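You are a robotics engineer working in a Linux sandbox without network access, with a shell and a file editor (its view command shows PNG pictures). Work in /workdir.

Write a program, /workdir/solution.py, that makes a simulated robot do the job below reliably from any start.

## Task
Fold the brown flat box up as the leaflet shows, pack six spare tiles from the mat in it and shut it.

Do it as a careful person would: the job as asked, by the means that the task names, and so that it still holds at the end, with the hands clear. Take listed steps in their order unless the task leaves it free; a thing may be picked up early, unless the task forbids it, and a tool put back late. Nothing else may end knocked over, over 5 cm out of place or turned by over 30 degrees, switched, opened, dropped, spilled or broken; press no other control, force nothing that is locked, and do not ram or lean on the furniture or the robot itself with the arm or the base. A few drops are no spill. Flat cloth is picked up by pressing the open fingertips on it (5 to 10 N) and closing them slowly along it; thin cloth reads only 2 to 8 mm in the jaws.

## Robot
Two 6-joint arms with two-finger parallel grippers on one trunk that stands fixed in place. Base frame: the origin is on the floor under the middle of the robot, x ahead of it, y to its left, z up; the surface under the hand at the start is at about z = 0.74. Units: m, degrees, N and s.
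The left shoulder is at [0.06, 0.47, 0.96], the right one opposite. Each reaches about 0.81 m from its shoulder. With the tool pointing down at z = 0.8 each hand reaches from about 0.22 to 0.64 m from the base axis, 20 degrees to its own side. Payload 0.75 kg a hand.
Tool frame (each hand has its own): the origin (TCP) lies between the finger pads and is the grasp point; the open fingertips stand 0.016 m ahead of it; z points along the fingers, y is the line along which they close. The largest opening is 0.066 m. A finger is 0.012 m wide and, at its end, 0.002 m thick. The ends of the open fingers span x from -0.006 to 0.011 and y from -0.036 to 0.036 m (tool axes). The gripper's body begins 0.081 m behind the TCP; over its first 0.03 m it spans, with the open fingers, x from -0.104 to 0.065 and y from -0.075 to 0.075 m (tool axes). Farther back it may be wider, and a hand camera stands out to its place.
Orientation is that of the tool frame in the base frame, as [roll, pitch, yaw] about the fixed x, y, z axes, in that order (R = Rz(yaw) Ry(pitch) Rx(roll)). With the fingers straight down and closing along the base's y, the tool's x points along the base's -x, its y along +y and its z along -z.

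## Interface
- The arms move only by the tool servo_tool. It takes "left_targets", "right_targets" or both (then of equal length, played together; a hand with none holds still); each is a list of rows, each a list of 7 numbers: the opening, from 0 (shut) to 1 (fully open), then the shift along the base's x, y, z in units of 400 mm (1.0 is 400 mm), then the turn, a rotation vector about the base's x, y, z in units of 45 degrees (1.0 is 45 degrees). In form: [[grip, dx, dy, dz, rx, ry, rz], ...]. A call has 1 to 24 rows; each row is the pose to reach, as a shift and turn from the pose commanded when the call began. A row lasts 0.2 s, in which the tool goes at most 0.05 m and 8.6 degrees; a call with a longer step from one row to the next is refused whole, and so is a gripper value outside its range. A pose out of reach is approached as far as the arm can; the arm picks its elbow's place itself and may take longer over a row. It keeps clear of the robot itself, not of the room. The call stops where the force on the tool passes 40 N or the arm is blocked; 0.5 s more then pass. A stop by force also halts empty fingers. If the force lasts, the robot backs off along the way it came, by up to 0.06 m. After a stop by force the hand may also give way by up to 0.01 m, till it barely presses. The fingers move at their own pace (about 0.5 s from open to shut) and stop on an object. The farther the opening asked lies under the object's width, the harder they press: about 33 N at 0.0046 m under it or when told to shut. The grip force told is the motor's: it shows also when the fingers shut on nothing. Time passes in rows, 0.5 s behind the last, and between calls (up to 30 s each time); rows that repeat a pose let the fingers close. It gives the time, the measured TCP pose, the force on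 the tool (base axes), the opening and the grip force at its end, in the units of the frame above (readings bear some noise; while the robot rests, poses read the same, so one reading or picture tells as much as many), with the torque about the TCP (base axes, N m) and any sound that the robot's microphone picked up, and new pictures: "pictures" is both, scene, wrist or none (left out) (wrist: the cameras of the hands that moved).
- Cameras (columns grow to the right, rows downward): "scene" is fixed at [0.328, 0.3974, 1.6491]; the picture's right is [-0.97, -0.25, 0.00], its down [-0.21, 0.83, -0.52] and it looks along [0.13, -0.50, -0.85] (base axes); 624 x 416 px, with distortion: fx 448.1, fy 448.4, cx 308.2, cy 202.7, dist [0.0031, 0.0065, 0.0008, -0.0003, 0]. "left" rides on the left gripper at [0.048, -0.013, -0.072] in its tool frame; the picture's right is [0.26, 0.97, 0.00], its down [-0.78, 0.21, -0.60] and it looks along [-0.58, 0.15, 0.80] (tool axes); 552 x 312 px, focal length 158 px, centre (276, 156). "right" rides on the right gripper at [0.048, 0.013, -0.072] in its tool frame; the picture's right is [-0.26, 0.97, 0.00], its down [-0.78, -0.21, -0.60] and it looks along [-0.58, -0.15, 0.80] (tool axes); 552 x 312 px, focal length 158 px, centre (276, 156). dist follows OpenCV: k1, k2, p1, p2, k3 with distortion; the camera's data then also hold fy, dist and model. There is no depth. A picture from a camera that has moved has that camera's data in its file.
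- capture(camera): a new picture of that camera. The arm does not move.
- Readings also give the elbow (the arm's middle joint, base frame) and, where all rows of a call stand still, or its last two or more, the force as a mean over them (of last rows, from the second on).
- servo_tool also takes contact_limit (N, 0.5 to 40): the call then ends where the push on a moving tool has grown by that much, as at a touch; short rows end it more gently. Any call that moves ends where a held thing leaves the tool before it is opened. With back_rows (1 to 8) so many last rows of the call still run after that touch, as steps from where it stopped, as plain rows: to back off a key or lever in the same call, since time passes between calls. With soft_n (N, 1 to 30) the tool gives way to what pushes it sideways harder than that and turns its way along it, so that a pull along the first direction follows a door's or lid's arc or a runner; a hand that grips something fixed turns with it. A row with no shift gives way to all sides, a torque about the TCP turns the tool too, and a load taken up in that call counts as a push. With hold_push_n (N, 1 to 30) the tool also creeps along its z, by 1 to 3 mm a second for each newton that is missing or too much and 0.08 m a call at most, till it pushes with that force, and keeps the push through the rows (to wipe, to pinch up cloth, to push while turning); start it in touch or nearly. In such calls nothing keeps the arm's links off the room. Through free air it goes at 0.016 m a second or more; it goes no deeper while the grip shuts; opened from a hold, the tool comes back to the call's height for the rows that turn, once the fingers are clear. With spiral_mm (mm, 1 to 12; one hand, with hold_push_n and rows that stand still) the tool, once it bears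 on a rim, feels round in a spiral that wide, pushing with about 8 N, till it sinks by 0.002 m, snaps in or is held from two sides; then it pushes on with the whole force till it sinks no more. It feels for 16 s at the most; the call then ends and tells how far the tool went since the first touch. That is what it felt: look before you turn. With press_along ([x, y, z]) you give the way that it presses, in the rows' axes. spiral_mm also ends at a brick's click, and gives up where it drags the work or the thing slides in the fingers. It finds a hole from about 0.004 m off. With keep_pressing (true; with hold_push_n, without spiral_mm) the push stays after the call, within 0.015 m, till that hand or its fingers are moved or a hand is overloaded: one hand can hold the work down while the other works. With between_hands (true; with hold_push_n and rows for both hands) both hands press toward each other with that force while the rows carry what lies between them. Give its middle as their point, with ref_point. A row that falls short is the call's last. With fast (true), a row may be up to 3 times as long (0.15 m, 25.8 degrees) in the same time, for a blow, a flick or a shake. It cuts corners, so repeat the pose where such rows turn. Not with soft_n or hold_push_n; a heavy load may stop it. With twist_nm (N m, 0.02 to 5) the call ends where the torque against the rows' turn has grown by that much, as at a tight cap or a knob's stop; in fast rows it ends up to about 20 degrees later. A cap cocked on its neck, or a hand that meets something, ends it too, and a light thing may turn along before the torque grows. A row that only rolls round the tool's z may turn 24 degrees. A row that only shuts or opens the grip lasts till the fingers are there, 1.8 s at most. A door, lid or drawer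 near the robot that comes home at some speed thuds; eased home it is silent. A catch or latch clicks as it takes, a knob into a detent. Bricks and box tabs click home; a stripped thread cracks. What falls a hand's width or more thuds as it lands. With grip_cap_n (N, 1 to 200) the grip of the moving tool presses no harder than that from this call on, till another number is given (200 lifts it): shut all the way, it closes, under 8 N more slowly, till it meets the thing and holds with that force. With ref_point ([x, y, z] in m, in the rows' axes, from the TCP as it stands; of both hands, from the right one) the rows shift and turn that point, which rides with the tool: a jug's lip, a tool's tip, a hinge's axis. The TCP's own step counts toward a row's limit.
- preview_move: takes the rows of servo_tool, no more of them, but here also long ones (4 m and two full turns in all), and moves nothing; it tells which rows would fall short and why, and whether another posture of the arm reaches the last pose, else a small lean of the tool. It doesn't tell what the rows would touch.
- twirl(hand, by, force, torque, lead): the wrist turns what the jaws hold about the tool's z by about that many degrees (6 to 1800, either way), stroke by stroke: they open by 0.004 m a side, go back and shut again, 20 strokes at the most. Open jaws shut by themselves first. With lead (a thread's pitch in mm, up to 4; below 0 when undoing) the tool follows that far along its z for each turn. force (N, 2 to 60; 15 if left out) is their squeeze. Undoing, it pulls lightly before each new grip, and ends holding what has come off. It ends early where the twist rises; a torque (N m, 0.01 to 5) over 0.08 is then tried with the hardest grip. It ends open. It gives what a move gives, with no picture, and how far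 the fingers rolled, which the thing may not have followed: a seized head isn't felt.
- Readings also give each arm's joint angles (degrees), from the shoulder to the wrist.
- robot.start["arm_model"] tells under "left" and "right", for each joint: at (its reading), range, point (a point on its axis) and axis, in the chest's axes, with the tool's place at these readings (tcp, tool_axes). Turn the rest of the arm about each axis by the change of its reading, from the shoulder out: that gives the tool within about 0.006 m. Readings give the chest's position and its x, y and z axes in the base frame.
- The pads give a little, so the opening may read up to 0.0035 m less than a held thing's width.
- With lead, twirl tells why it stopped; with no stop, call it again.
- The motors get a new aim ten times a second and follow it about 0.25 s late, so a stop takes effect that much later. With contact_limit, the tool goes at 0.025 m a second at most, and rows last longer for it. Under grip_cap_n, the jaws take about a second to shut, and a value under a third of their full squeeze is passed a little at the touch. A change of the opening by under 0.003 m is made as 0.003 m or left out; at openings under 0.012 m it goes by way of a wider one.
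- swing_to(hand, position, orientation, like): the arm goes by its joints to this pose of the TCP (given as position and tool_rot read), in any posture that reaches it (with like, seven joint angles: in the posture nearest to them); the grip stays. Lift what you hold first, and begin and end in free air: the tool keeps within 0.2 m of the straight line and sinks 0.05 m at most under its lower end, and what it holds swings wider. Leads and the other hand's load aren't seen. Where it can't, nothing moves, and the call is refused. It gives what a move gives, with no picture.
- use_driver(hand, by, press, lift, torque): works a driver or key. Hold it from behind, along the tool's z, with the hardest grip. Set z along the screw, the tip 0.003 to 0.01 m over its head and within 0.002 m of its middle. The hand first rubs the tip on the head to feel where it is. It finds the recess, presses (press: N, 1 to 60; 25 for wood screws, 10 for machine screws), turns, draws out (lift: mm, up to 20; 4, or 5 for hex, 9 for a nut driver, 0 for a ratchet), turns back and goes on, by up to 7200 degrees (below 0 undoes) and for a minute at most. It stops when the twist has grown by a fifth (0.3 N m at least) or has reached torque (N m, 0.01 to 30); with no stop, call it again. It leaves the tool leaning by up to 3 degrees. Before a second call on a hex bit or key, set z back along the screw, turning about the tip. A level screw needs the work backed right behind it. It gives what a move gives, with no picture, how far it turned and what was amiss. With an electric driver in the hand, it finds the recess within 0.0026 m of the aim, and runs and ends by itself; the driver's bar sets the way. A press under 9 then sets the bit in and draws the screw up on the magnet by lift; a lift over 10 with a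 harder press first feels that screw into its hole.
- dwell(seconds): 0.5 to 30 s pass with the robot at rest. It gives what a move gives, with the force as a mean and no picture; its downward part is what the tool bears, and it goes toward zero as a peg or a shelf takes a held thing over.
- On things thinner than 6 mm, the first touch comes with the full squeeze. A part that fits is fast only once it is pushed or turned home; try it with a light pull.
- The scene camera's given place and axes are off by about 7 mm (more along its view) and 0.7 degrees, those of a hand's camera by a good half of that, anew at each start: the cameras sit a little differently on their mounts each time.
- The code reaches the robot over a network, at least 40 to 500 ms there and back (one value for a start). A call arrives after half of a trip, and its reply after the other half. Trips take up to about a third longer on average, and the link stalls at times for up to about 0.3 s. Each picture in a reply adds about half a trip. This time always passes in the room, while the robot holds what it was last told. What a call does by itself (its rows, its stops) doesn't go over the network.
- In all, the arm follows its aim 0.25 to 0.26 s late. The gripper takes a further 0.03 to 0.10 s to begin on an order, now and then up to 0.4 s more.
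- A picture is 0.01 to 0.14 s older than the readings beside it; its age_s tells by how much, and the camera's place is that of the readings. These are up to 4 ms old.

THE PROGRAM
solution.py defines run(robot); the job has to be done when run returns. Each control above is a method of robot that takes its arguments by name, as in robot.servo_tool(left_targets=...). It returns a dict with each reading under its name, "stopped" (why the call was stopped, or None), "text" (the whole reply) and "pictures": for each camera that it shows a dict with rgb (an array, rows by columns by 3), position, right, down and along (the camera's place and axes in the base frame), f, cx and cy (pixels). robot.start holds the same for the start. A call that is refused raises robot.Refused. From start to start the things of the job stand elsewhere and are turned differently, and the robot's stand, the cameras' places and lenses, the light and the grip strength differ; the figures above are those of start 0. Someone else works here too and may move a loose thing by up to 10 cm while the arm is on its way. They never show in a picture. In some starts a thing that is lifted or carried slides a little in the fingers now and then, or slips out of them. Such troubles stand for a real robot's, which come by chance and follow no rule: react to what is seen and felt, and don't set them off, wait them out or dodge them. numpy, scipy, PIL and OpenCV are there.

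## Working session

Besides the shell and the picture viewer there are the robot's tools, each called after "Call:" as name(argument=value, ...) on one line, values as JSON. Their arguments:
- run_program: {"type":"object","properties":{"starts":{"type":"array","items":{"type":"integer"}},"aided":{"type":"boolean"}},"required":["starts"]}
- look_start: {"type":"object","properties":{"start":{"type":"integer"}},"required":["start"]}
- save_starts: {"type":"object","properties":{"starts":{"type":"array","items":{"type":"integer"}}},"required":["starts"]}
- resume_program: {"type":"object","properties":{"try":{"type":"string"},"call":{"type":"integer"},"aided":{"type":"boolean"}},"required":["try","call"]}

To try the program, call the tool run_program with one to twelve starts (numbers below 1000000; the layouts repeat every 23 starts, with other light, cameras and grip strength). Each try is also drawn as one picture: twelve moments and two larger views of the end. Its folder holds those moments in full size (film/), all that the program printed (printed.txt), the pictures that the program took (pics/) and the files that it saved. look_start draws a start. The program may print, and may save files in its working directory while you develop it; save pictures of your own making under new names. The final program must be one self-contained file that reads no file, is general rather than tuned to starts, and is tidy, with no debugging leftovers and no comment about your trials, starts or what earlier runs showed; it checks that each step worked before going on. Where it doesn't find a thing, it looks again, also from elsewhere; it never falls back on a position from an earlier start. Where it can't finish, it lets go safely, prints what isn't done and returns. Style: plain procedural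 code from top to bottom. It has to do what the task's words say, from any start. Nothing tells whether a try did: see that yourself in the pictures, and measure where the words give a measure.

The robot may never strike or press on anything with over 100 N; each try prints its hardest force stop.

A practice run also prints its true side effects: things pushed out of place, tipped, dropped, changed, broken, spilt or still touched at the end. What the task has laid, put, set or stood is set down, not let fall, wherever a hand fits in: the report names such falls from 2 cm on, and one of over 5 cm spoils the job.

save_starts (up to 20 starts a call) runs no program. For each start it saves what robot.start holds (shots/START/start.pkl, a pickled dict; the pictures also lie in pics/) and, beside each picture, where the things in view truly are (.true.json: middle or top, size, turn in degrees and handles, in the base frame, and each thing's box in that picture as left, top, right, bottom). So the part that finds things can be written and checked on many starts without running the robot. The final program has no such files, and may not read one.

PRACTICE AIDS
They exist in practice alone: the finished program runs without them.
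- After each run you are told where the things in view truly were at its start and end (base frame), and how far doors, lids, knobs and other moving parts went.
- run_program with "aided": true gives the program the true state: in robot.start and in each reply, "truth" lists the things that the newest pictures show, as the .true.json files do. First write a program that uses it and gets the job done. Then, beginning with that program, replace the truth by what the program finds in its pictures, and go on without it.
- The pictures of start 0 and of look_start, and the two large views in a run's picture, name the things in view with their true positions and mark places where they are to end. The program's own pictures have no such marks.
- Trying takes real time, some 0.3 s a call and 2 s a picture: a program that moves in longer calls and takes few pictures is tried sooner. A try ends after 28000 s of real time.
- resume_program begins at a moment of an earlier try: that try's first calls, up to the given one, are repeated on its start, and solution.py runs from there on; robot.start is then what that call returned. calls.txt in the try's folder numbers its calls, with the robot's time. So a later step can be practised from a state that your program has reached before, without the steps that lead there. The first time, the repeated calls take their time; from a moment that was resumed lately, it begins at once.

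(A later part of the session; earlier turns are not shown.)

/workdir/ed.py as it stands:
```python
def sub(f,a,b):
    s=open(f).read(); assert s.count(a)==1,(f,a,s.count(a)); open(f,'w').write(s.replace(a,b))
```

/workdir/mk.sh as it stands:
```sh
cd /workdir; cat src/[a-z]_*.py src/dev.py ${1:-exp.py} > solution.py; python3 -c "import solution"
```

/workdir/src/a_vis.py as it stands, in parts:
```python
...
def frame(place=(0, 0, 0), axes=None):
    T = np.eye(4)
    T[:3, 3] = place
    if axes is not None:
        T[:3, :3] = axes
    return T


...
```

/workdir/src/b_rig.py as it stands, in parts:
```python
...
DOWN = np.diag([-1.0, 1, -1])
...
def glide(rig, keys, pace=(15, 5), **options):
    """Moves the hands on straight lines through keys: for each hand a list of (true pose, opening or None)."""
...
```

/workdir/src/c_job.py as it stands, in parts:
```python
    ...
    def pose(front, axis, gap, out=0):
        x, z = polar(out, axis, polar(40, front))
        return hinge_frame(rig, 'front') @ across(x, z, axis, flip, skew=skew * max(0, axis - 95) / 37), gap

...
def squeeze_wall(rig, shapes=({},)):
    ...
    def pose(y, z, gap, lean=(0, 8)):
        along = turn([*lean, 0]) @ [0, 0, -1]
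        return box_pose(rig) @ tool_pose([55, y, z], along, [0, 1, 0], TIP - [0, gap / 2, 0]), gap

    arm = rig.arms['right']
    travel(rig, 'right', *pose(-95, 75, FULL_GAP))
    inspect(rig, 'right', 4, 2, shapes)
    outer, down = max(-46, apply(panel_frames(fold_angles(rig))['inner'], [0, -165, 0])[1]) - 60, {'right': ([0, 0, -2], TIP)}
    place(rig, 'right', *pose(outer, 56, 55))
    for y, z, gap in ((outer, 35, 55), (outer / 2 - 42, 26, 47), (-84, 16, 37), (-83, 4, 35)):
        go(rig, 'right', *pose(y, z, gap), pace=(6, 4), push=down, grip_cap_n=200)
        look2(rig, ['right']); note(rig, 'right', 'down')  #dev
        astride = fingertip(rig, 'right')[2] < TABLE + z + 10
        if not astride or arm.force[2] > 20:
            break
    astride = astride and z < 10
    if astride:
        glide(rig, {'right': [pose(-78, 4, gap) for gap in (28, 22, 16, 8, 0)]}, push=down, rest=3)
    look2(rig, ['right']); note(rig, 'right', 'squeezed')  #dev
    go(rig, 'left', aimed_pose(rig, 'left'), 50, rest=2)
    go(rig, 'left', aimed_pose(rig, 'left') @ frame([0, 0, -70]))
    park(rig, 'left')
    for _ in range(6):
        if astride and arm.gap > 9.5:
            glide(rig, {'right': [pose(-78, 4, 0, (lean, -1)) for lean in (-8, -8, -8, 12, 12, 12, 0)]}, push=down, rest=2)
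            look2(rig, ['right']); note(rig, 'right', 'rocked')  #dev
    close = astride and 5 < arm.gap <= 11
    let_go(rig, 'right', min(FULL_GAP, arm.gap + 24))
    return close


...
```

```bash
cd /workdir; cat src/d_tiles.py src/f_run.py; cat lastcheck.py chk_pose.py
```

```text
# ---------------------------------------------------------------- tiles
TILE = (45.0, 18.0)
MAT_TOP = 8.0
# A tile that stands on edge or leans looks about this narrow from above, and is gripped as if it lay this high.
NARROW, UPSET = 25.0, 19.0
# Places in the box: x, y, and whether the fingers close along the box's x there.
SLOTS = [(54, 40, 1), (-54, 40, 1), (0, 42, 0), (56, -18, 0), (0, -18, 0), (-56, -18, 0)]
LOOKOUTS = [('left', 320, 10), ('left', 370, 260), ('left', 500, 190), ('left', 400, 40), ('left', 290, 180), ('right', 400, -120), ('right', 520, -260), ('right', 290, -240)]


def apart(a, b):
    return np.hypot(a[0] - b[0], a[1] - b[1])


def tile_kernel(width, yaw, step):
    """A filter for a red rectangle with nothing red around it."""
    axis = np.arange(-int(40 / step), int(40 / step) + 1) * step
    X, Y = np.meshgrid(axis, axis, indexing='ij')
    c, s = np.cos(np.radians(yaw)), np.sin(np.radians(yaw))
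    out = np.maximum(np.abs(c * X + s * Y) - width / 2, np.abs(c * Y - s * X) - TILE[0] / 2)
    inside, ring = np.clip(-out / 2, 0, 1) * (0.3 + np.exp(out / 5)), np.clip(out / 2, 0, 1) * np.clip((6 - out) / 2, 0, 1)
    return (inside / inside.sum() - 0.6 * ring / ring.sum()).astype(np.float32)


def find_tiles(rig, camera, picture, middle, reach, step=1.5):
    """The tiles in a square of the table, as (x, y, yaw, height of what they lie on or UPSET)."""
    image, eye, found = redness(picture), camera_pose(rig, camera)[:3, 3], []
    xs, ys = (c + np.arange(-reach - 40, reach + 40, step) for c in middle[:2])
    for level in (MAT_TOP, THICK / 2):
        top, foot = (from_above(rig, camera, picture, image, xs, ys, level + z) for z in (TILE[1], 0))
        red = [np.where(v[..., 1] > 0.5, np.clip((v[..., 0] - 0.08) / 0.2, 0, 1), 0.4) for v in (top, foot)]
        solid = np.minimum(*red).astype(np.float32)
        green = cv2.blur((foot[..., 0] * foot[..., 1] < -0.13).astype(np.float32), (int(80 / step),) * 2)
        yaws = np.arange(0, 90, 5.0)
        flat = np.array([cv2.filter2D(solid, -1, tile_kernel(TILE[0], yaw, step)) for yaw in yaws])
        upset = np.array([0.9 * cv2.filter2D(solid, -1, tile_kernel(NARROW, 2 * yaw, step)) for yaw in yaws])
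        best = cv2.GaussianBlur(np.maximum(flat, upset).max(0), (0, 0), 0.7)
        while best.max() > 0.5:
            i, j = np.unravel_index(best.argmax(), best.shape)
            best[np.hypot(*np.meshgrid(xs - xs[i], ys - ys[j], indexing='ij')) < 41] = 0
            lies_flat = flat[:, i, j].max() > upset[:, i, j].max()
            scores, share, height = (flat, 4, level) if lies_flat else (upset, 2, UPSET)
            yaw = np.degrees(np.angle(np.exp(20 * scores[:, i, j] + 4j * np.radians(yaws)).sum())) / share
            if (green[i, j] > 0.12) == (level == MAT_TOP) and all(apart((xs[i], ys[j]), tile) > 30 for tile in found):
                nearer = (height == UPSET) * (eye[:2] - (xs[i], ys[j])) * 13 / (eye[2] - TABLE - 32)
                found.append(np.array([*(xs[i], ys[j]) + nearer, yaw, height]))
                DEBUG.append((round(float(flat[:, i, j].max()), 2), round(float(upset[:, i, j].max()), 2)))  #dev
    return found


def tile_frame(tile, quarter=0):
    return frame([tile[0], tile[1], TABLE + tile[3]], turn([0, 0, tile[2] + 90 * quarter]))


def slot_place(rig, slot):
    return np.array([*apply(box_pose(rig), [*slot[:2], 0])[:2], rig.state[SLOT['box'][5]], THICK])


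def squarely_near(tile, spot, within):
    return apart(tile, spot) < within and abs((tile[2] - spot[2] + 45) % 90 - 45) < 15 and tile[3] != UPSET


def in_slot(rig, tile, slot):
    """Whether a tile lies flat and square in this place, or is near a place that was filled before."""
    spot = slot_place(rig, slot)
    return apart(tile, spot) < 22 if slot in rig.packed else squarely_near(tile, spot, 12)


def loose(rig, tile):
    return not any(in_slot(rig, tile, slot) for slot in rig.packed)


def misses(rig, tile):
    """How often a hand has reached in vain for a tile at this spot."""
    return sum(apart(tile, spot) < 25 for spot in rig.missed)


def loose_tiles(rig, hand, spot, reach):
    """Looks around a spot with the hand's camera. Returns the tiles that are not packed, the nearest first."""
    found = find_tiles(rig, hand, look(rig, hand), spot, reach, 1 if reach < 150 else 2)
    rig.tiles = [tile for tile in found if tile[0] < LEAFLET_X and tile[1] > -480]
    return sorted((tile for tile in rig.tiles if loose(rig, tile)), key=lambda tile: apart(tile, spot))


def look_out(rig, hand, x, y):
    park(rig, HANDS[hand == 'left'])
    travel(rig, hand, frame([x, y, 1000], DOWN), FULL_GAP)


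def search_tile(rig):
    """Looks over the table from one place after another for a tile outside the box."""
    for hand, x, y in LOOKOUTS:
        look_out(rig, hand, x, y)
        for tile in loose_tiles(rig, hand, rig.ferry, 440):
            if not inside(rig, tile) and misses(rig, tile) < 2:
                return tile
    raise Unfinished('only %d tiles are in the box, and no other is in sight' % len(rig.packed))


def ferry_spot(rig):
    """A bare spot of the table in front of the box that both hands reach."""
    look_out(rig, *LOOKOUTS[0])
    picture, xs, ys = look(rig, 'left'), np.arange(240, 480, 4.0), np.arange(-200, 100, 4.0)
    top = from_above(rig, 'left', picture, redness(picture), xs, ys, 0)
    bare = (np.abs(top[..., 0] * top[..., 1]) < 0.15).astype(np.uint8)
    room = 4 * np.minimum(cv2.distanceTransform(bare, cv2.DIST_L2, 5), 99)
    X, Y = np.meshgrid(xs, ys, indexing='ij')
    ahead = -74 - apply(np.linalg.inv(box_pose(rig)), np.dstack([X, Y, X]))[..., 1]
    best = np.argmax(np.minimum(np.minimum(room, ahead - 15), 55) - 0.1 * np.hypot(X - 360, Y + 40))
    return np.array([X.flat[best], Y.flat[best], rig.state[SLOT['box'][5]], 0])


def finger_room(rig, tile, quarter):
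    """How far from other tiles and from the box's walls the fingers stay beside a tile, up to what is plenty."""
    tips = apply(tile_frame(tile, quarter), [(x, y, 0) for x in (-7, 7) for y in (-26, 26)])
    rooms = [np.abs(apply(np.linalg.inv(tile_frame(other)), tips)[:, :2]).max(1).min() - TILE[0] / 2
             for other in rig.tiles if apart(other, tile) > 30]
    walls = np.abs((np.abs(apply(np.linalg.inv(box_pose(rig)), tips)[:, :2]) - (101, 71)).max(1)).min() - 15
    return min(14, walls, *rooms)


def in_box(rig, tile):
    return apply(np.linalg.inv(box_pose(rig)), [*tile[:2], TABLE])[:2]


def inside(rig, tile):
    return (np.abs(in_box(rig, tile)) < (101, 70)).all()


def off_walls(rig, tile):
    """The spot nearest to a tile at which a finger clears the front wall and the sides."""
    x, y = in_box(rig, tile)
    if inside(rig, tile):
        x, y = np.clip(x, -85, 85), max(y, -49)
    elif abs(x) < 101 and y < 0:
        y = min(y, -90)
    elif abs(y) < 74:
        x = np.sign(x) * max(abs(x), 118)
    return np.r_[apply(box_pose(rig), [x, y, 0])[:2], tile[2:]]


def tile_grip(spot, quarter, pitch, z):
    return moved(tile_frame(spot, quarter) @ tool_pose([0, 0, 6], turn([0, pitch, 0]) @ [0, 0, -1], [0, 1, 0]), [0, 0, z])


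def plan_carry(rig, hand, tile, goal, quarters):
    """The hand's poses on the tile and at the goal. An upset tile is taken by its length and tipped over on the bare spot."""
    rooms, tip = {a: finger_room(rig, tile, a) for a in range(4)}, 0
    if tile[3] == UPSET:
        tile, goal = off_walls(rig, tile), np.r_[rig.ferry[:3], UPSET]
        rooms, quarters, tip = {0: 9, 2: 9}, range(4), -34
    for pitch in (0, 14, -14, 28, -28):
        plans = [(tile_grip(tile, a, pitch, 0), tile_grip(goal, b, pitch + tip, 0)) for a in rooms for b in quarters if rooms[a] > max(rooms.values()) - 4]
        path = lambda plan: [moved(T, [0, 0, 60]) for T in plan]
        plan = easiest(rig, hand, [plan for plan in plans if np.linalg.norm(difference(*plan)[3:]) < 150], path)
        if strain(rig.arms[hand], path(plan)) < 0.6:
            break
    return *plan, np.clip(52 + max(rooms.values()), 54, FULL_GAP)


def carry_tile(rig, hand, tile, goal, quarters):
    """Takes a tile and sets it down at goal, turned by one of these quarter turns. Returns whether it got there."""
    arm, above = rig.arms[hand], lambda T, z: moved(T, [0, 0, z])
    pick, lay, gap = plan_carry(rig, hand, tile, goal, quarters)
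    rig.missed.append(tile)
    for _ in range(4):
        travel(rig, hand, above(pick, 60), FULL_GAP)
        seen = next(iter(loose_tiles(rig, hand, tile, 130)), None)
        if inside(rig, tile) and (seen is None or apart(seen, tile) > 25):
            break
        if seen is None:
            return False
        period = 180 if seen[3] == UPSET else 90
        seen[2] = tile[2] + (seen[2] - tile[2] + period / 2) % period - period / 2
        tile, before = seen, pick
        pick, lay, gap = plan_carry(rig, hand, tile, goal, quarters)
        if np.linalg.norm(difference(pick, before)) < 25:
            break
    place(rig, hand, above(pick, 25), gap)
    go(rig, hand, pick, pace=(8, 4))
    if fingertip(rig, hand)[2] < apply(pick, TIP)[2] + 8:
        go(rig, hand, aimed_pose(rig, hand), 0, rest=4, grip_cap_n=25)
    note(rig, hand, 'gripped'); print('   tile', tile)  #dev
    held = abs(arm.gap - TILE[0]) < 5
    if held:
        rig.missed.pop()
        rig.carrying, height = True, 55 if hand == 'right' else 36
        SABOTAGE(rig, hand, pick, lay)  #dev
        glide(rig, {hand: [(above(T, height), 0) for T in (pick, lay)]}, pace=(15, 6))
        place(rig, hand, above(lay, 24))
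        rig.carrying = False
        go(rig, hand, above(lay, -2), pace=(7, 4), rest=1)
        note(rig, hand, 'lowered')  #dev
    go(rig, hand, aimed_pose(rig, hand), TILE[0] + 7, rest=3)
    go(rig, hand, above(aimed_pose(rig, hand), 70), pace=(10, 4))
    return held and tile[3] != UPSET


def drag_tile(rig, tile, goal):
    """Presses the shut fingertips on a tile that lies flat in the box and slides it to goal."""
    pose = lambda spot, z, yaw: tool_pose([*spot[:2], TABLE + THICK + TILE[1] + z], [0, 0, -1], turn([0, 0, yaw]) @ [0, 1, 0])
    yaw = easiest(rig, 'right', goal[2] + np.arange(0, 360, 90), lambda yaw: [pose(tile, 0, yaw)])
    travel(rig, 'right', pose(tile, 50, yaw), 0)
    place(rig, 'right', pose(tile, 6, yaw))
    for spot in (tile, goal):
        go(rig, 'right', pose(spot, 0, yaw), pace=(4, 4), push={'right': ([0, 0, -6], TIP)}, rest=1)
    note(rig, 'right', 'slid')  #dev
    go(rig, 'right', pose(goal, 50, yaw), pace=(8, 4))


def clears_lid(rig, tile):
    """Whether a tile in the box leaves room for the lid's wings and flap and for the back wall."""
    corners = apply(np.linalg.inv(box_pose(rig)) @ tile_frame(tile), TILE[0] / 2 * np.array([(1, 1, 0), (1, -1, 0), (-1, 1, 0), (-1, -1, 0)]))
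    return (np.abs(corners[:, :2] - (0, 10)) < (90, 66)).all()


def check_tiles(rig):
    """Looks into the box from above and notes which of its places hold a tile. Returns the tiles that lie elsewhere in it."""
    x, y = box_pose(rig)[:2, 3]
    park(rig, 'left')
    travel(rig, 'right', frame([x - 30, y - 10, 930], DOWN), FULL_GAP)
    inspect(rig, 'right')
    rig.tiles = find_tiles(rig, 'right', look(rig, 'right'), (x, y), 110, 1)
    stowed = [tile for tile in rig.tiles if clears_lid(rig, tile)]
    rig.packed = [slot for slot in SLOTS if any(in_slot(rig, tile, slot) for tile in stowed)]
    tilenote(rig)  #dev
    return [tile for tile in rig.tiles if inside(rig, tile) and loose(rig, tile)]


def next_move(rig, strays):
    """A tile that lies astray in the box, or None if there is none, and the place to fill next. Upset tiles come first."""
    def cost(move):
        tile, spot = move[0], slot_place(rig, move[1])
        in_the_way = sum(apart(other, spot) < 46 for other in strays if other is not tile)
        return apart(tile, spot) + 200 * in_the_way - 900 * (tile[3] == UPSET)

    empty = [slot for slot in SLOTS if slot not in rig.packed]
    return min(((tile, slot) for tile in strays for slot in empty), key=cost, default=(None, empty[0]))


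def pack_tiles(rig):
    """The left hand brings each tile from the mat to where the right hand reaches it; the right hand lays it in the box."""
    move_box(rig, (390, -215, 214))
    rig.missed = []
    for _ in range(20):
        strays = check_tiles(rig)
        if len(rig.packed) == len(SLOTS):
            return
        tile, slot = next_move(rig, strays)
        goal = slot_place(rig, slot)
        if strays and (squarely_near(tile, goal, 35) or tile[3] != UPSET and misses(rig, tile)):
            drag_tile(rig, tile, goal)
            rig.missed = [spot for spot in rig.missed if not inside(rig, spot)]
            continue
        rig.ferry = ferry_spot(rig)
        if not strays:
            tile = search_tile(rig)
        if apart(tile, rig.arms['right'].points[1]) > 570:
            park(rig, 'right')
            if not carry_tile(rig, 'left', tile, rig.ferry, (1, 3)):
                continue
            tile = rig.ferry
        park(rig, 'left')
        carry_tile(rig, 'right', tile, goal, (slot[2], slot[2] + 2))
    raise Unfinished('only %d tiles are in the box' % len(rig.packed))


# ---------------------------------------------------------------- the job
def get_ready(rig):
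    """Learns how the hand cameras sit and finds the blank."""
    for hand, arm in rig.arms.items():
        for x in (370, 440, 300):
            if arm.view is None:
                travel(rig, hand, frame([x, 260 if hand == 'left' else -300, 960], DOWN), FULL_GAP)
                picture = look(rig, hand)
                if see_fingers(rig, hand, picture):
                    clear = cv2.erode(clear_of_robot(picture).astype(np.uint8), np.ones((7, 7)), borderValue=0)
                    arm.view = {key: picture[key] for key in ('f', 'cx', 'cy')}, clear
        if arm.view is None:
            raise Unfinished('the %s camera does not show its fingers' % hand)
        park(rig, hand)
    find_box(rig, 300, 180)


def first_side(rig):
    if not angle_of(rig, 'sideR'):
        drag_box(rig, turning_spot(rig))
    crease_side(rig, 'sideR')


def second_side(rig):
    move_box(rig, WORK)
    crease_side(rig, 'sideL')


def crease_at(rig, spot, *flap):
    move_box(rig, spot)
    crease_flap(rig, *flap)


def ears_of(rig, side, x):
    move_box(rig, WORK)
    crease_ears(rig, side, x)


LID_WORK = (368, -195, 216)
STEPS = [('finding the blank', get_ready),
         ('raising the right side', first_side),
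         ('raising the left side', second_side),
         ('folding the right ears in', ears_of, 'R', -75),
         ('folding the left ears in', ears_of, 'L', 45),
         ('raising the front wall', raise_front),
         ('creasing the rim', curl_hook),
         ('rolling the front wall over', fold_front),
         ('seating the tabs', seat_tabs),
         ('raising the right wing', crease_at, LID_WORK, ['wingR'], 33.1, 58, 6),
         ('raising the left wing', crease_at, LID_WORK, ['wingL'], 33.1, 58, 6),
         ('raising the tuck flap', crease_at, LID_WORK, ['tuck'], 34.2, 68, 5, 18),
         ('packing the tiles', pack_tiles),
         ('shutting the lid', shut_lid)]


def retreat(rig, hand):
    """Parks a hand. Where the robot's body or the other arm bars its way, shifts it up and away from them first."""
    arm = rig.arms[hand]
    for _ in range(3):
        with suppress(Unfinished):
            return park(rig, hand)
        with suppress(Unfinished):
            send(rig, {hand: [(moved(arm.command, [15, 10 if hand == 'left' else -10, 30]), arm.grip)]})
        arm.aim = arm.q


def stand_clear(rig):
    """Lets go, setting down a tile that is still in the jaws, and parks the hands, the higher one first."""
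    hands = sorted(HANDS, key=lambda hand: -rig.arms[hand].read[2, 3])
    for hand in hands:
        arm = rig.arms[hand]
        with suppress(Unfinished):
            if rig.carrying and arm.grip == 0 and abs(arm.gap - TILE[0]) < 5:
                go(rig, hand, moved(true_pose(rig, hand), [0, 0, TABLE + 8 - fingertip(rig, hand)[2]]), pace=(6, 4))
        with suppress(Unfinished):
            go(rig, hand, true_pose(rig, hand), min(FULL_GAP, arm.gap + 14), rest=3)
    rig.carrying = False
    for hand in hands:
        retreat(rig, hand)


def attempt(rig, step, *arguments, tries=8):
    """Does a step; after a mishap, takes the hands away, looks for the box anew and begins it again, content with fainter lines.
    Returns what was amiss."""
    for count in range(tries):
        rig.leeway = 0.04 * min(count, 3)
        try:
            if count:
                stand_clear(rig)
            if count and step not in (get_ready, stand_clear):
                find_box(rig, 150, 60)
            return step(rig, *arguments)
        except (Unfinished, rig.robot.Refused) as mishap:
            amiss = str(mishap)
            print('MISHAP', rig.robot.n, amiss)  #dev
    return amiss


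def run(robot):
    rig = set_up(robot)
    for index, (_, step, *arguments) in enumerate(STEPS):
        amiss = attempt(rig, step, *arguments)
        if amiss:
            print('Not done: %s (%s).' % (', '.join(name for name, *_ in STEPS[index:]), amiss))
            break
    attempt(rig, stand_clear)
import sys,glob,json,os
import numpy as np
from PIL import Image, ImageDraw
run=sys.argv[1]
ims=[]
for d in sorted(glob.glob(f'runs/{run}_start*')):
    fs=sorted(glob.glob(d+'/pics/*_right.json'),key=lambda f:int(os.path.basename(f).split('_')[0]))
    sel=[]
    for f in fs:
        j=json.load(open(f))
        p=j.get('position'); a=j.get('along')
        if 0.98<p[2]<1.02 and a[2]<-0.72 and a[0]>0.45 and -0.27<p[1]<-0.15: sel.append(f)
    if not sel: continue
    f=sel[-1]
    im=Image.open(f.replace('.json','.png')).convert('RGB').crop((130,0,390,200)).resize((390,300),Image.LANCZOS)
    ImageDraw.Draw(im).text((4,284),os.path.basename(d)+' '+os.path.basename(f)+' n=%d'%len(sel),fill=(255,255,0))
    ims.append(im)
W=Image.new('RGB',(390*4,300*((len(ims)+3)//4)))
for i,im in enumerate(ims): W.paste(im,(390*(i%4),300*(i//4)))
W.save('/tmp/lastcheck.png')
import glob,pickle,re
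import numpy as np, cv2
import solution as S
from solution import *
res={}
for d in sorted(glob.glob('runs/100_*')):
    n=re.findall(r'MARK (\d+) STEP 13',open(d+'/log.txt').read())[0]
    rig=pickle.load(open(d+'/mark%s.pkl'%n,'rb'))
    pic,clear=rig.arms['right'].view
    room=cv2.distanceTransform(clear,cv2.DIST_L2,5)
    B=box_pose(rig); x,y=B[:2,3]
    pts=np.array([(sx+a,sy+b,z) for sx,sy,_ in SLOTS for a in (-26,0,26) for b in (-26,0,26) for z in (3,21)])
    for dx in range(-50,51,10):
      for dy in range(-20,71,10):
        for z in (930,950,970):
            T=frame([x+dx,y+dy,z],DOWN)
            C=T@moved(rig.mounts['right'],rig.state[SLOT['right','mount']])
            px=project(pic,apply(np.linalg.inv(C)@B,pts))
            eye=apply(np.linalg.inv(B),C[:3,3])
            res.setdefault((dx,dy,z),[]).append((sample(room,px).min(),eye[0],eye[1]))
for z in (930,950,970):
    print('z',z,'rows dx, cols dy',list(range(-20,71,10)))
    for dx in range(-50,51,10): print('%4d'%dx,' '.join('%5.1f'%min(r[0] for r in res[dx,dy,z]) for dy in range(-20,71,10)),'   eye at dy=20',np.mean(res[dx,20,z],0)[1:].round())
```

```bash
cd /workdir; cp -r src src_bak_100; cat ed.py; python3 - <<'E'
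from ed import sub
sub('src/d_tiles.py',"frame([x - 30, y - 10, 930], DOWN)","frame([x - 12, y + 38, 965], DOWN)")
sub('src/c_job.py',"(-84, 16, 37), (-83, 4, 35)):","(-83, 17, 34), (-81, 4, 30)):")
sub('src/c_job.py',"""            glide(rig, {'right': [pose(-78, 4, 0, (lean, -1)) for lean in (-8, -8, -8, 12, 12, 12, 0)]}, push=down, rest=2)
""","""            with suppress(Unfinished):
                glide(rig, {'right': [pose(-78, 4, 0, (lean, -1)) for lean in (-8, -8, -8, 12, 12, 12, 0)]}, push=down, rest=2)
""")
E
cat exp.py; cat b2.sh; cat sides.py; grep -n "def send" -A48 src/b_rig.py
```

```text
def sub(f,a,b):
    s=open(f).read(); assert s.count(a)==1,(f,a,s.count(a)); open(f,'w').write(s.replace(a,b))
def experiment(rig):
    steps(rig)
#!/bin/sh
# only what went amiss
for d in runs/$1*; do echo "== $d"; grep -E "MARK [0-9]+ STEP 1[23]|MISHAP|FAILED|UNFIN|NOFIT|FIX box|STOPPED|SABOTAGE \(|lid seen|force on" $d/log.txt | sed -E 's/ F \[.*//; s/MARK ([0-9]*) STEP ([0-9]*) .* (t[0-9]*)$/#\2@\1/; s/a move was cut short: //; s/ \(the readings.*//; s/; the commanded.*//; s/^ *//; s/stopped in row [0-9]* //; s/the force on the tool passed its limit at//' | grep -v "^call" | cut -c1-${2:-70} | tr '\n' '|'; echo; done
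import glob,re,sys
for d in sorted(glob.glob('runs/09[5-9]_start*')+glob.glob('runs/1[0-9][0-9]_start*')):
    try: L=open(d+'/log.txt').read().split('\n')
    except: continue
    cur={}; out=[]; step=0; rolls=[]
    for l in L:
        m=re.match(r'MARK \d+ STEP (\d+)',l)
        if m:
            step=int(m.group(1))
            if step in (3,5,7): out.append('S%d R%s L%s'%(step,cur.get('sideR'),cur.get('sideL')))
        for k,v in re.findall(r'(\w+)=(-?\d+)\(',l): cur[k]=int(v)
        if step==7 and ' gripping ' in l: rolls.append('f%d eL%d eR%d'%(cur['front'],cur['fearL'],cur['fearR']))
    print(d[5:],' | '.join(out),'||',' ; '.join(rolls))
354:def send(rig, rows, **options):
355-    """Plays rows of (commanded pose, opening in mm) for one or both hands. A card that leaves the jaws is no reason to end."""
356-    while any(rows.values()):
357-        targets, done = {}, 22
358-        for hand, steps in rows.items():
359-            arm = rig.arms[hand]
360-            targets[hand + '_targets'] = [[float(np.clip(gap / FULL_GAP, 0, 1)), *(difference(T, arm.command) / [400, 400, 400, 45, 45, 45]).tolist()]
361-                                          for T, gap in steps[:done]]
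362-            arm.command, arm.grip = steps[:done][-1]
363-        reply = rig.robot.servo_tool(**targets, **options)
364-        take_reply(rig, reply)
365-        if reply['stopped'] and 'left the tool' in reply['stopped'] and not rig.carrying:
366-            count = len(next(iter(rows.values())))
367-            done = min(count, int(re.search(r'row (\d+)', reply['stopped']).group(1))) - 1
368-            for hand, arm in rig.arms.items():
369-                steps = rows.get(hand, [(arm.command, arm.grip)] * count)[done:]
370-                change = start_afresh(rig, hand)
371-                steps = [(moved(T, change), gap) for T, gap in steps]
372-                way = difference(steps[0][0], arm.read)
373-                rows[hand] = [(moved(arm.read, way * part), steps[0][1]) for part in np.linspace(0, 1, 7)[1:-1]] + steps
374-        elif reply['stopped'] or 'out of reach' in reply['text']:
375-            for hand in (HANDS if reply['stopped'] else rows):
376-                start_afresh(rig, hand)
377-                rig.arms[hand].aim = rig.arms[hand].q
378-            raise Unfinished('a move was cut short: %s' % (reply['stopped'] or 'out of reach'))
379-        else:
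380-            rows = {hand: steps[done:] for hand, steps in rows.items()}
381-
382-
383-def trail_terms(arm, q):
384-    """The tool's pose, and the matrix that takes the arm's trail to how far its command has to lie ahead."""
385-    T, J, points = forward(arm, q)
386-    weight = (np.cross(apply(T, (0, 0, -110)) - points, (0, 0, -0.01)) * J[3:].T).sum(1)
387-    J[:3] = np.radians(J[:3])
388-    offset = np.eye(6)
389-    offset[3:, 3:] = T[:3, :3]
390-    return T, np.hstack([J * arm.lag, J * weight, J, offset])
391-
392-
393-def bent(T, J, force, at):
394-    """How far the command has to lie beyond the tool for it to push with this force at this point of it."""
395-    torque = np.degrees(J[:3]).T @ force + J[3:].T @ np.cross(T[:3, :3] @ at, force)
396-    return J @ np.degrees(torque * MM / STIFFNESS)
397-
398-
399-def learn_trail(arm):
400-    """After a move through free air: learns from how far the tool came to rest off its command."""
401-    T, H = trail_terms(arm, arm.q)
402-    J = H[:, CHANCE]
```

```bash
cd /workdir; for d in runs/100_*; do echo $d; grep -E " (down|squeezed|rocked|gripping) " $d/log.txt | cut -c1-220 | head -12; done | head -150
```

```text
runs/100_start113
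436 t674 gripping F [ 0 10  4] gap 28.9/8 tip [-49 -69  33] fearL=89(79) rim=98(58) inner=12(10) fearR=89(79) box[-6 -1]+0 t0
444 t686 down F [0 0 6] gap 55.4/0 tip [ 57 -63  33] fearR=90(100) fearL=90(100) rim=99(87) front=87(87) inner=15(23) sideR=91(91) box[-4 -1]-1 t0
446 t688 down F [0 2 5] gap 47.2/0 tip [ 57 -63  24] inner=29(23) box[-5 -2]-1 t0
449 t691 down F [1 2 4] gap 37.4/2 tip [ 56 -64  12] inner=44(23) box[-6  0]-5 t0
451 t692 down F [ 4  3 12] gap 35.1/3 tip [ 55 -65   4] inner=48(23) box[-6  0]-5 t0
453 t695 squeezed F [ 4 10 16] gap 24.6/22 tip [ 54 -71   4] rim=93(87) inner=66(23) box[-7  0]-6 t0
512 t772 gripping F [ 0 13  1] gap 20.7/3 tip [-48 -70  28]  box[-1  0]+0 t0
519 t783 down F [-1 -1  1] gap 55.0/0 tip [ 56 -59  33] rim=81(89) front=89(91) inner=98(15) sideR=89(91) sideL=89(91) box[-2  0]-1 t0
521 t784 down F [3 1 2] gap 47.2/0 tip [ 59 -60  21]  box[-2  0]+0 t0
523 t785 down F [3 2 1] gap 37.4/0 tip [ 59 -64  11]  box[-2  0]+0 t0
525 t786 down F [ 4  2 13] gap 34.7/2 tip [ 57 -66   3]  box[-1  0]-1 t0
527 t789 squeezed F [ 6  8 14] gap 8.6/26 tip [ 54 -73   3]  box[0 2]-1 t0
runs/100_start220
468 t737 gripping F [-3  5  8] gap 32.6/8 tip [-50 -70  33] fearL=94(79) rim=96(58) front=84(45) sideR=92(86) fearR=103(80) sideL=91(86) box[-1  2]-1 t0
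476 t750 down F [ 0 -1  5] gap 55.0/0 tip [ 55 -66  35] fearL=89(100) rim=91(81) front=84(83) inner=26(27) sideR=92(91) sideL=91(91) box[0 0]-1 t0
478 t751 down F [-1  1  3] gap 47.2/0 tip [ 55 -65  26] rim=88(81) inner=43(27) box[0 0]-1 t0
482 t757 down F [0 0 4] gap 36.8/0 tip [ 55 -63  13] rim=98(81) front=88(83) box[-1  1]-2 t0
484 t759 down F [ 0  3 10] gap 34.4/2 tip [ 56 -63   4] inner=48(27) box[-2  1]-3 t0
486 t762 squeezed F [ 5  6 14] gap 8.4/25 tip [ 55 -75   4] rim=72(81) inner=108(27) box[-2  1]-2 t0
runs/100_start400
453 t823 gripping F [0 4 5] gap 27.3/7 tip [-50 -68  35] fearL=89(80) rim=96(58) inner=8(10) front=83(45) fearR=89(84) box[ 3 -2]+1 t0
460 t836 down F [1 0 6] gap 54.9/0 tip [ 56 -66  35] fearR=89(100) fearL=89(100) rim=91(85) front=84(82) inner=24(21) sideR=91(91) sideL=90(91) box[3 0]+0 t0
462 t838 down F [0 0 7] gap 46.5/0 tip [ 56 -64  27] rim=88(85) inner=40(21) box[2 0]+0 t0
465 t843 down F [-2  1  6] gap 36.9/1 tip [ 55 -66  16] rim=98(85) front=88(82) box[1 1]-3 t0
467 t845 down F [-1  0  6] gap 34.5/9 tip [ 55 -66   4] inner=47(21) box[1 1]-3 t0
469 t848 squeezed F [ 4  4 10] gap 8.4/29 tip [ 55 -76   4] rim=72(85) inner=108(21) box[3 0]-1 t0
runs/100_start401
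492 t933 gripping F [-1  4  4] gap 29.8/9 tip [-49 -68  35] fearL=93(81) inner=8(10) fearR=89(81) box[-12   1]+0 t0
500 t949 down F [ 1 -1  8] gap 54.6/0 tip [ 56 -65  35] fearR=89(100) fearL=89(100) rim=87(87) front=83(82) inner=31(13) sideR=90(91) sideL=91(91) box[-13  -1]+0 t0
503 t955 down F [-1  1  6] gap 46.7/1 tip [ 55 -64  25] front=86(82) inner=46(13) box[-14  -1]+0 t0
505 t957 down F [0 2 5] gap 37.7/1 tip [ 56 -65  14] rim=97(87) front=88(82) inner=44(13) box[-18   1]-3 t0
507 t959 down F [ 6  4 16] gap 36.0/3 tip [ 57 -65   4] inner=46(13) box[-19   1]-4 t0
509 t963 squeezed F [ 5 10 17] gap 25.7/19 tip [ 55 -71   4] inner=62(13) box[-19   2]-4 t0
515 t976 rocked F [-5 -3 13] gap 16.3/20 tip [ 54 -79   4] inner=96(13) rim=74(87) box[-17  10]-1 t0
517 t981 rocked F [-2 -2 16] gap 8.7/20 tip [ 55 -78   4] inner=108(13) box[-16   6]+0 t0
runs/100_start402
456 t921 gripping F [0 4 2] gap 32.4/8 tip [-50 -68  34] fearL=89(80) rim=96(58) front=82(45) inner=9(10) fearR=89(85) box[-1 -2]+1 t0
466 t940 down F [ 0 -1  6] gap 54.9/0 tip [ 54 -66  34] fearR=89(100) fearL=89(100) rim=88(82) front=83(80) inner=29(27) sideR=90(91) sideL=90(91) box[0 0]-1 t0
468 t942 down F [-1  0  5] gap 46.9/0 tip [ 55 -65  24] rim=85(82) front=85(80) inner=46(27) box[-1  0]-2 t0
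471 t947 down F [-2  0  6] gap 35.7/1 tip [ 53 -65  15] rim=98(82) front=88(80) inner=43(27) box[-1  0]-4 t0
473 t950 down F [-1 -1  8] gap 33.5/3 tip [ 53 -65   4] inner=50(27) box[-1  0]-4 t0
475 t953 squeezed F [ 5  7 15] gap 8.4/26 tip [ 53 -75   4] rim=72(82) inner=108(27) box[0 0]-2 t0
runs/100_start403
437 t668 gripping F [0 5 4] gap 32.2/8 tip [-50 -68  32] fearL=92(81) rim=96(58) inner=13(10) front=86(45) fearR=92(84) box[-4  1]+0 t0
446 t681 down F [-1 -1  4] gap 55.1/0 tip [ 57 -64  33] fearR=90(100) fearL=90(100) rim=99(88) front=87(85) inner=15(24) sideR=91(91) sideL=91(91) box[-1  0]+0 t0
448 t683 down F [-1  0  3] gap 47.1/0 tip [ 56 -63  24] inner=29(24) box[-2  0]-1 t0
450 t684 down F [0 2 4] gap 37.7/1 tip [ 57 -63  13] inner=43(24) box[-3 -1]-3 t0
453 t688 down F [ 3  2 19] gap 35.4/2 tip [ 56 -64   4] inner=47(24) box[-4  0]-3 t0
455 t690 squeezed F [ 5  7 13] gap 8.6/24 tip [ 55 -74   4] rim=72(88) inner=108(24) sideR=89(91) box[-2 -1]-2 t0
runs/100_start404
479 t827 gripping F [0 8 4] gap 28.6/6 tip [-49 -69  34] fearL=89(80) rim=96(58) inner=10(10) front=85(45) sideR=91(86) fearR=94(84) box[-1  1]+0 t0
486 t840 down F [0 0 4] gap 55.1/1 tip [ 57 -64  34] fearR=90(100) fearL=89(100) rim=98(84) front=87(85) inner=17(20) sideR=91(91) sideL=91(91) box[ 0 -1]+0 t0
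489 t844 down F [1 2 7] gap 47.3/0 tip [ 54 -63  26] inner=29(20) box[ 0 -1]-1 t0
491 t845 down F [2 3 5] gap 37.4/1 tip [ 57 -63  13] inner=42(20) box[-4  0]-4 t0
493 t846 down F [ 6  5 13] gap 35.4/3 tip [ 57 -65   4] inner=47(20) box[-4  0]-5 t0
495 t849 squeezed F [ 3  4 10] gap 9.2/24 tip [ 55 -77   5] rim=72(84) inner=109(20) sideR=88(91) sideL=88(91) box[-3  0]-4 t0
runs/100_start405
411 t708 gripping F [-3  8  8] gap 32.6/9 tip [-50 -69  33] fearL=94(82) rim=96(58) front=84(45) sideR=92(83) fearR=102(83) sideL=91(86) box[0 7]+0 t0
419 t721 down F [-1  0  5] gap 54.8/0 tip [ 57 -65  34] fearR=89(100) fearL=89(100) rim=92(86) front=85(84) inner=23(21) sideR=92(91) sideL=91(91) box[0 5]+0 t0
421 t723 down F [-1  0  5] gap 47.0/0 tip [ 57 -65  26] rim=90(86) inner=38(21) box[-1  6]-1 t0
423 t725 down F [0 1 5] gap 36.6/0 tip [ 57 -64  14] rim=98(86) inner=44(21) box[-2  6]-1 t0
425 t727 down F [ 3  3 10] gap 34.0/2 tip [ 58 -64   3] inner=49(21) box[-2  6]-2 t0
427 t730 squeezed F [ 8  6 15] gap 14.1/32 tip [ 57 -73   3] rim=70(86) inner=106(21) box[-2  7]-2 t0
runs/100_start406
475 t849 gripping F [1 7 5] gap 31.2/8 tip [-49 -69  35] fearL=99(82) rim=95(58) inner=10(10) front=84(45) fearR=89(85) box[-9  2]-1 t0
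486 t868 down F [1 0 6] gap 54.6/0 tip [ 55 -64  36] fearR=89(100) fearL=89(100) rim=93(89) front=85(84) inner=20(15) sideR=90(91) sideL=91(91) box[-6 -1]-1 t0
489 t873 down F [-2  1  5] gap 47.7/1 tip [ 54 -64  25] rim=98(89) front=88(84) inner=30(15) box[-7 -3]-4 t0
491 t875 down F [1 1 6] gap 37.2/1 tip [ 56 -65  15] inner=42(15) box[-11  -2]-7 t0
493 t877 down F [-2  1  3] gap 35.1/3 tip [ 55 -68   5] inner=49(15) box[-12  -1]-8 t0
495 t880 squeezed F [ 3  6 11] gap 9.0/29 tip [ 54 -76   4] rim=72(89) inner=108(15) box[-9 -1]-6 t0
runs/100_start407
433 t704 gripping F [-2  6  5] gap 26.9/8 tip [-50 -68  35] fearL=91(79) rim=96(58) inner=9(10) front=84(45) fearR=89(84) box[2 1]+0 t0
442 t719 down F [-1 -1  4] gap 54.9/1 tip [ 56 -63  33] fearR=89(100) fearL=89(100) rim=98(84) front=87(83) inner=18(20) sideR=90(91) sideL=90(91) box[ 2 -2]-2 t0
444 t720 down F [2 0 7] gap 47.6/0 tip [ 56 -64  26] inner=26(20) box[ 0 -1]-4 t0
446 t722 down F [0 0 6] gap 37.8/5 tip [ 56 -65  15] inner=38(20) box[-1  0]-5 t0
448 t723 down F [ 5  3 13] gap 39.2/21 tip [ 57 -64   4] rim=85(84) front=86(83) inner=49(20) box[-3 -2]-6 t0
450 t726 squeezed F [ 9 14 19] gap 38.8/20 tip [ 55 -67   4]  box[-3  0]-7 t0
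456 t737 rocked F [-7 -3 13] gap 36.0/22 tip [ 55 -77   3] inner=58(20) box[-4 15]-2 t0
458 t742 rocked F [-7 -5 13] gap 33.9/23 tip [ 55 -78   3] inner=72(20) rim=70(84) box[-4 15]-2 t0
460 t746 rocked F [-6 -4 14] gap 31.5/22 tip [ 55 -79   3] inner=89(20) rim=56(84) box[-4 15]-2 t0
462 t750 rocked F [-6 -4 13] gap 29.4/23 tip [ 56 -79   3] inner=102(20) rim=46(84) box[-5 14]-2 t0
464 t754 rocked F [-6 -5 10] gap 27.6/24 tip [ 56 -79   3] inner=108(20) rim=42(84) box[-5 13]-2 t0
466 t758 rocked F [-6 -4 10] gap 26.2/20 tip [ 56 -79   3] inner=116(20) rim=35(84) box[-5 12]-2 t0
runs/100_start408
445 t775 gripping F [-2  7  8] gap 28.7/8 tip [-49 -70  36] fearL=90(81) rim=95(58) front=83(45) inner=10(10) sideR=92(82) fearR=100(84) sideL=91(86) box[1 7]+0 t0
453 t789 down F [1 0 5] gap 54.8/0 tip [ 56 -66  35] fearR=89(100) fearL=89(100) rim=91(85) front=84(83) inner=25(21) sideR=91(91) sideL=91(91) box[1 4]+0 t0
455 t791 down F [0 0 4] gap 47.5/0 tip [ 56 -65  26] rim=87(85) inner=42(21) box[1 4]+0 t0
458 t796 down F [-2 -1  2] gap 37.6/0 tip [ 56 -65  13] rim=98(85) front=88(83) inner=48(21) box[1 5]-1 t3
460 t798 down F [-1  0  6] gap 35.3/2 tip [ 55 -66   4]  box[-2  7]-2 t0
462 t801 squeezed F [ 5  4 11] gap 13.9/17 tip [ 55 -76   4] rim=72(85) inner=102(21) box[-1  8]-2 t0
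runs/100_start409
440 t674 gripping F [-2  9  7] gap 33.3/9 tip [-51 -70  35] fearL=93(81) rim=96(58) front=82(45) fearR=109(80) sideR=92(83) sideL=90(86) box[2 2]+0 t0
446 t684 down F [ 0 -1  7] gap 54.9/0 tip [ 57 -64  34] fearR=92(100) fearL=89(100) rim=88(87) front=83(84) inner=30(13) sideR=92(91) sideL=90(91) box[ 3 -3]+0 t0
448 t686 down F [-1 -1  4] gap 46.6/0 tip [ 56 -63  25] fearR=89(100) rim=82(87) inner=51(13) box[ 2 -3]+0 t0
450 t687 down F [3 2 3] gap 37.0/0 tip [ 59 -61  11] rim=89(87) front=87(84) inner=55(13) box[ 0 -2]-1 t0
452 t688 down F [ 7  4 15] gap 34.7/2 tip [ 59 -62   3] rim=96(87) inner=51(13) box[ 0 -1]-1 t0
456 t695 squeezed F [ 8 10 15] gap 20.2/28 tip [ 57 -68   3] rim=83(87) inner=81(13) box[ 1 -1]-1 t0
462 t706 rocked F [-6 -3 10] gap 8.3/30 tip [ 57 -80   3] inner=109(13) rim=71(87) sideL=88(91) box[2 8]+1 t0
```

```bash
cd /workdir; sh mk.sh && echo ok
```

```text
ok
```

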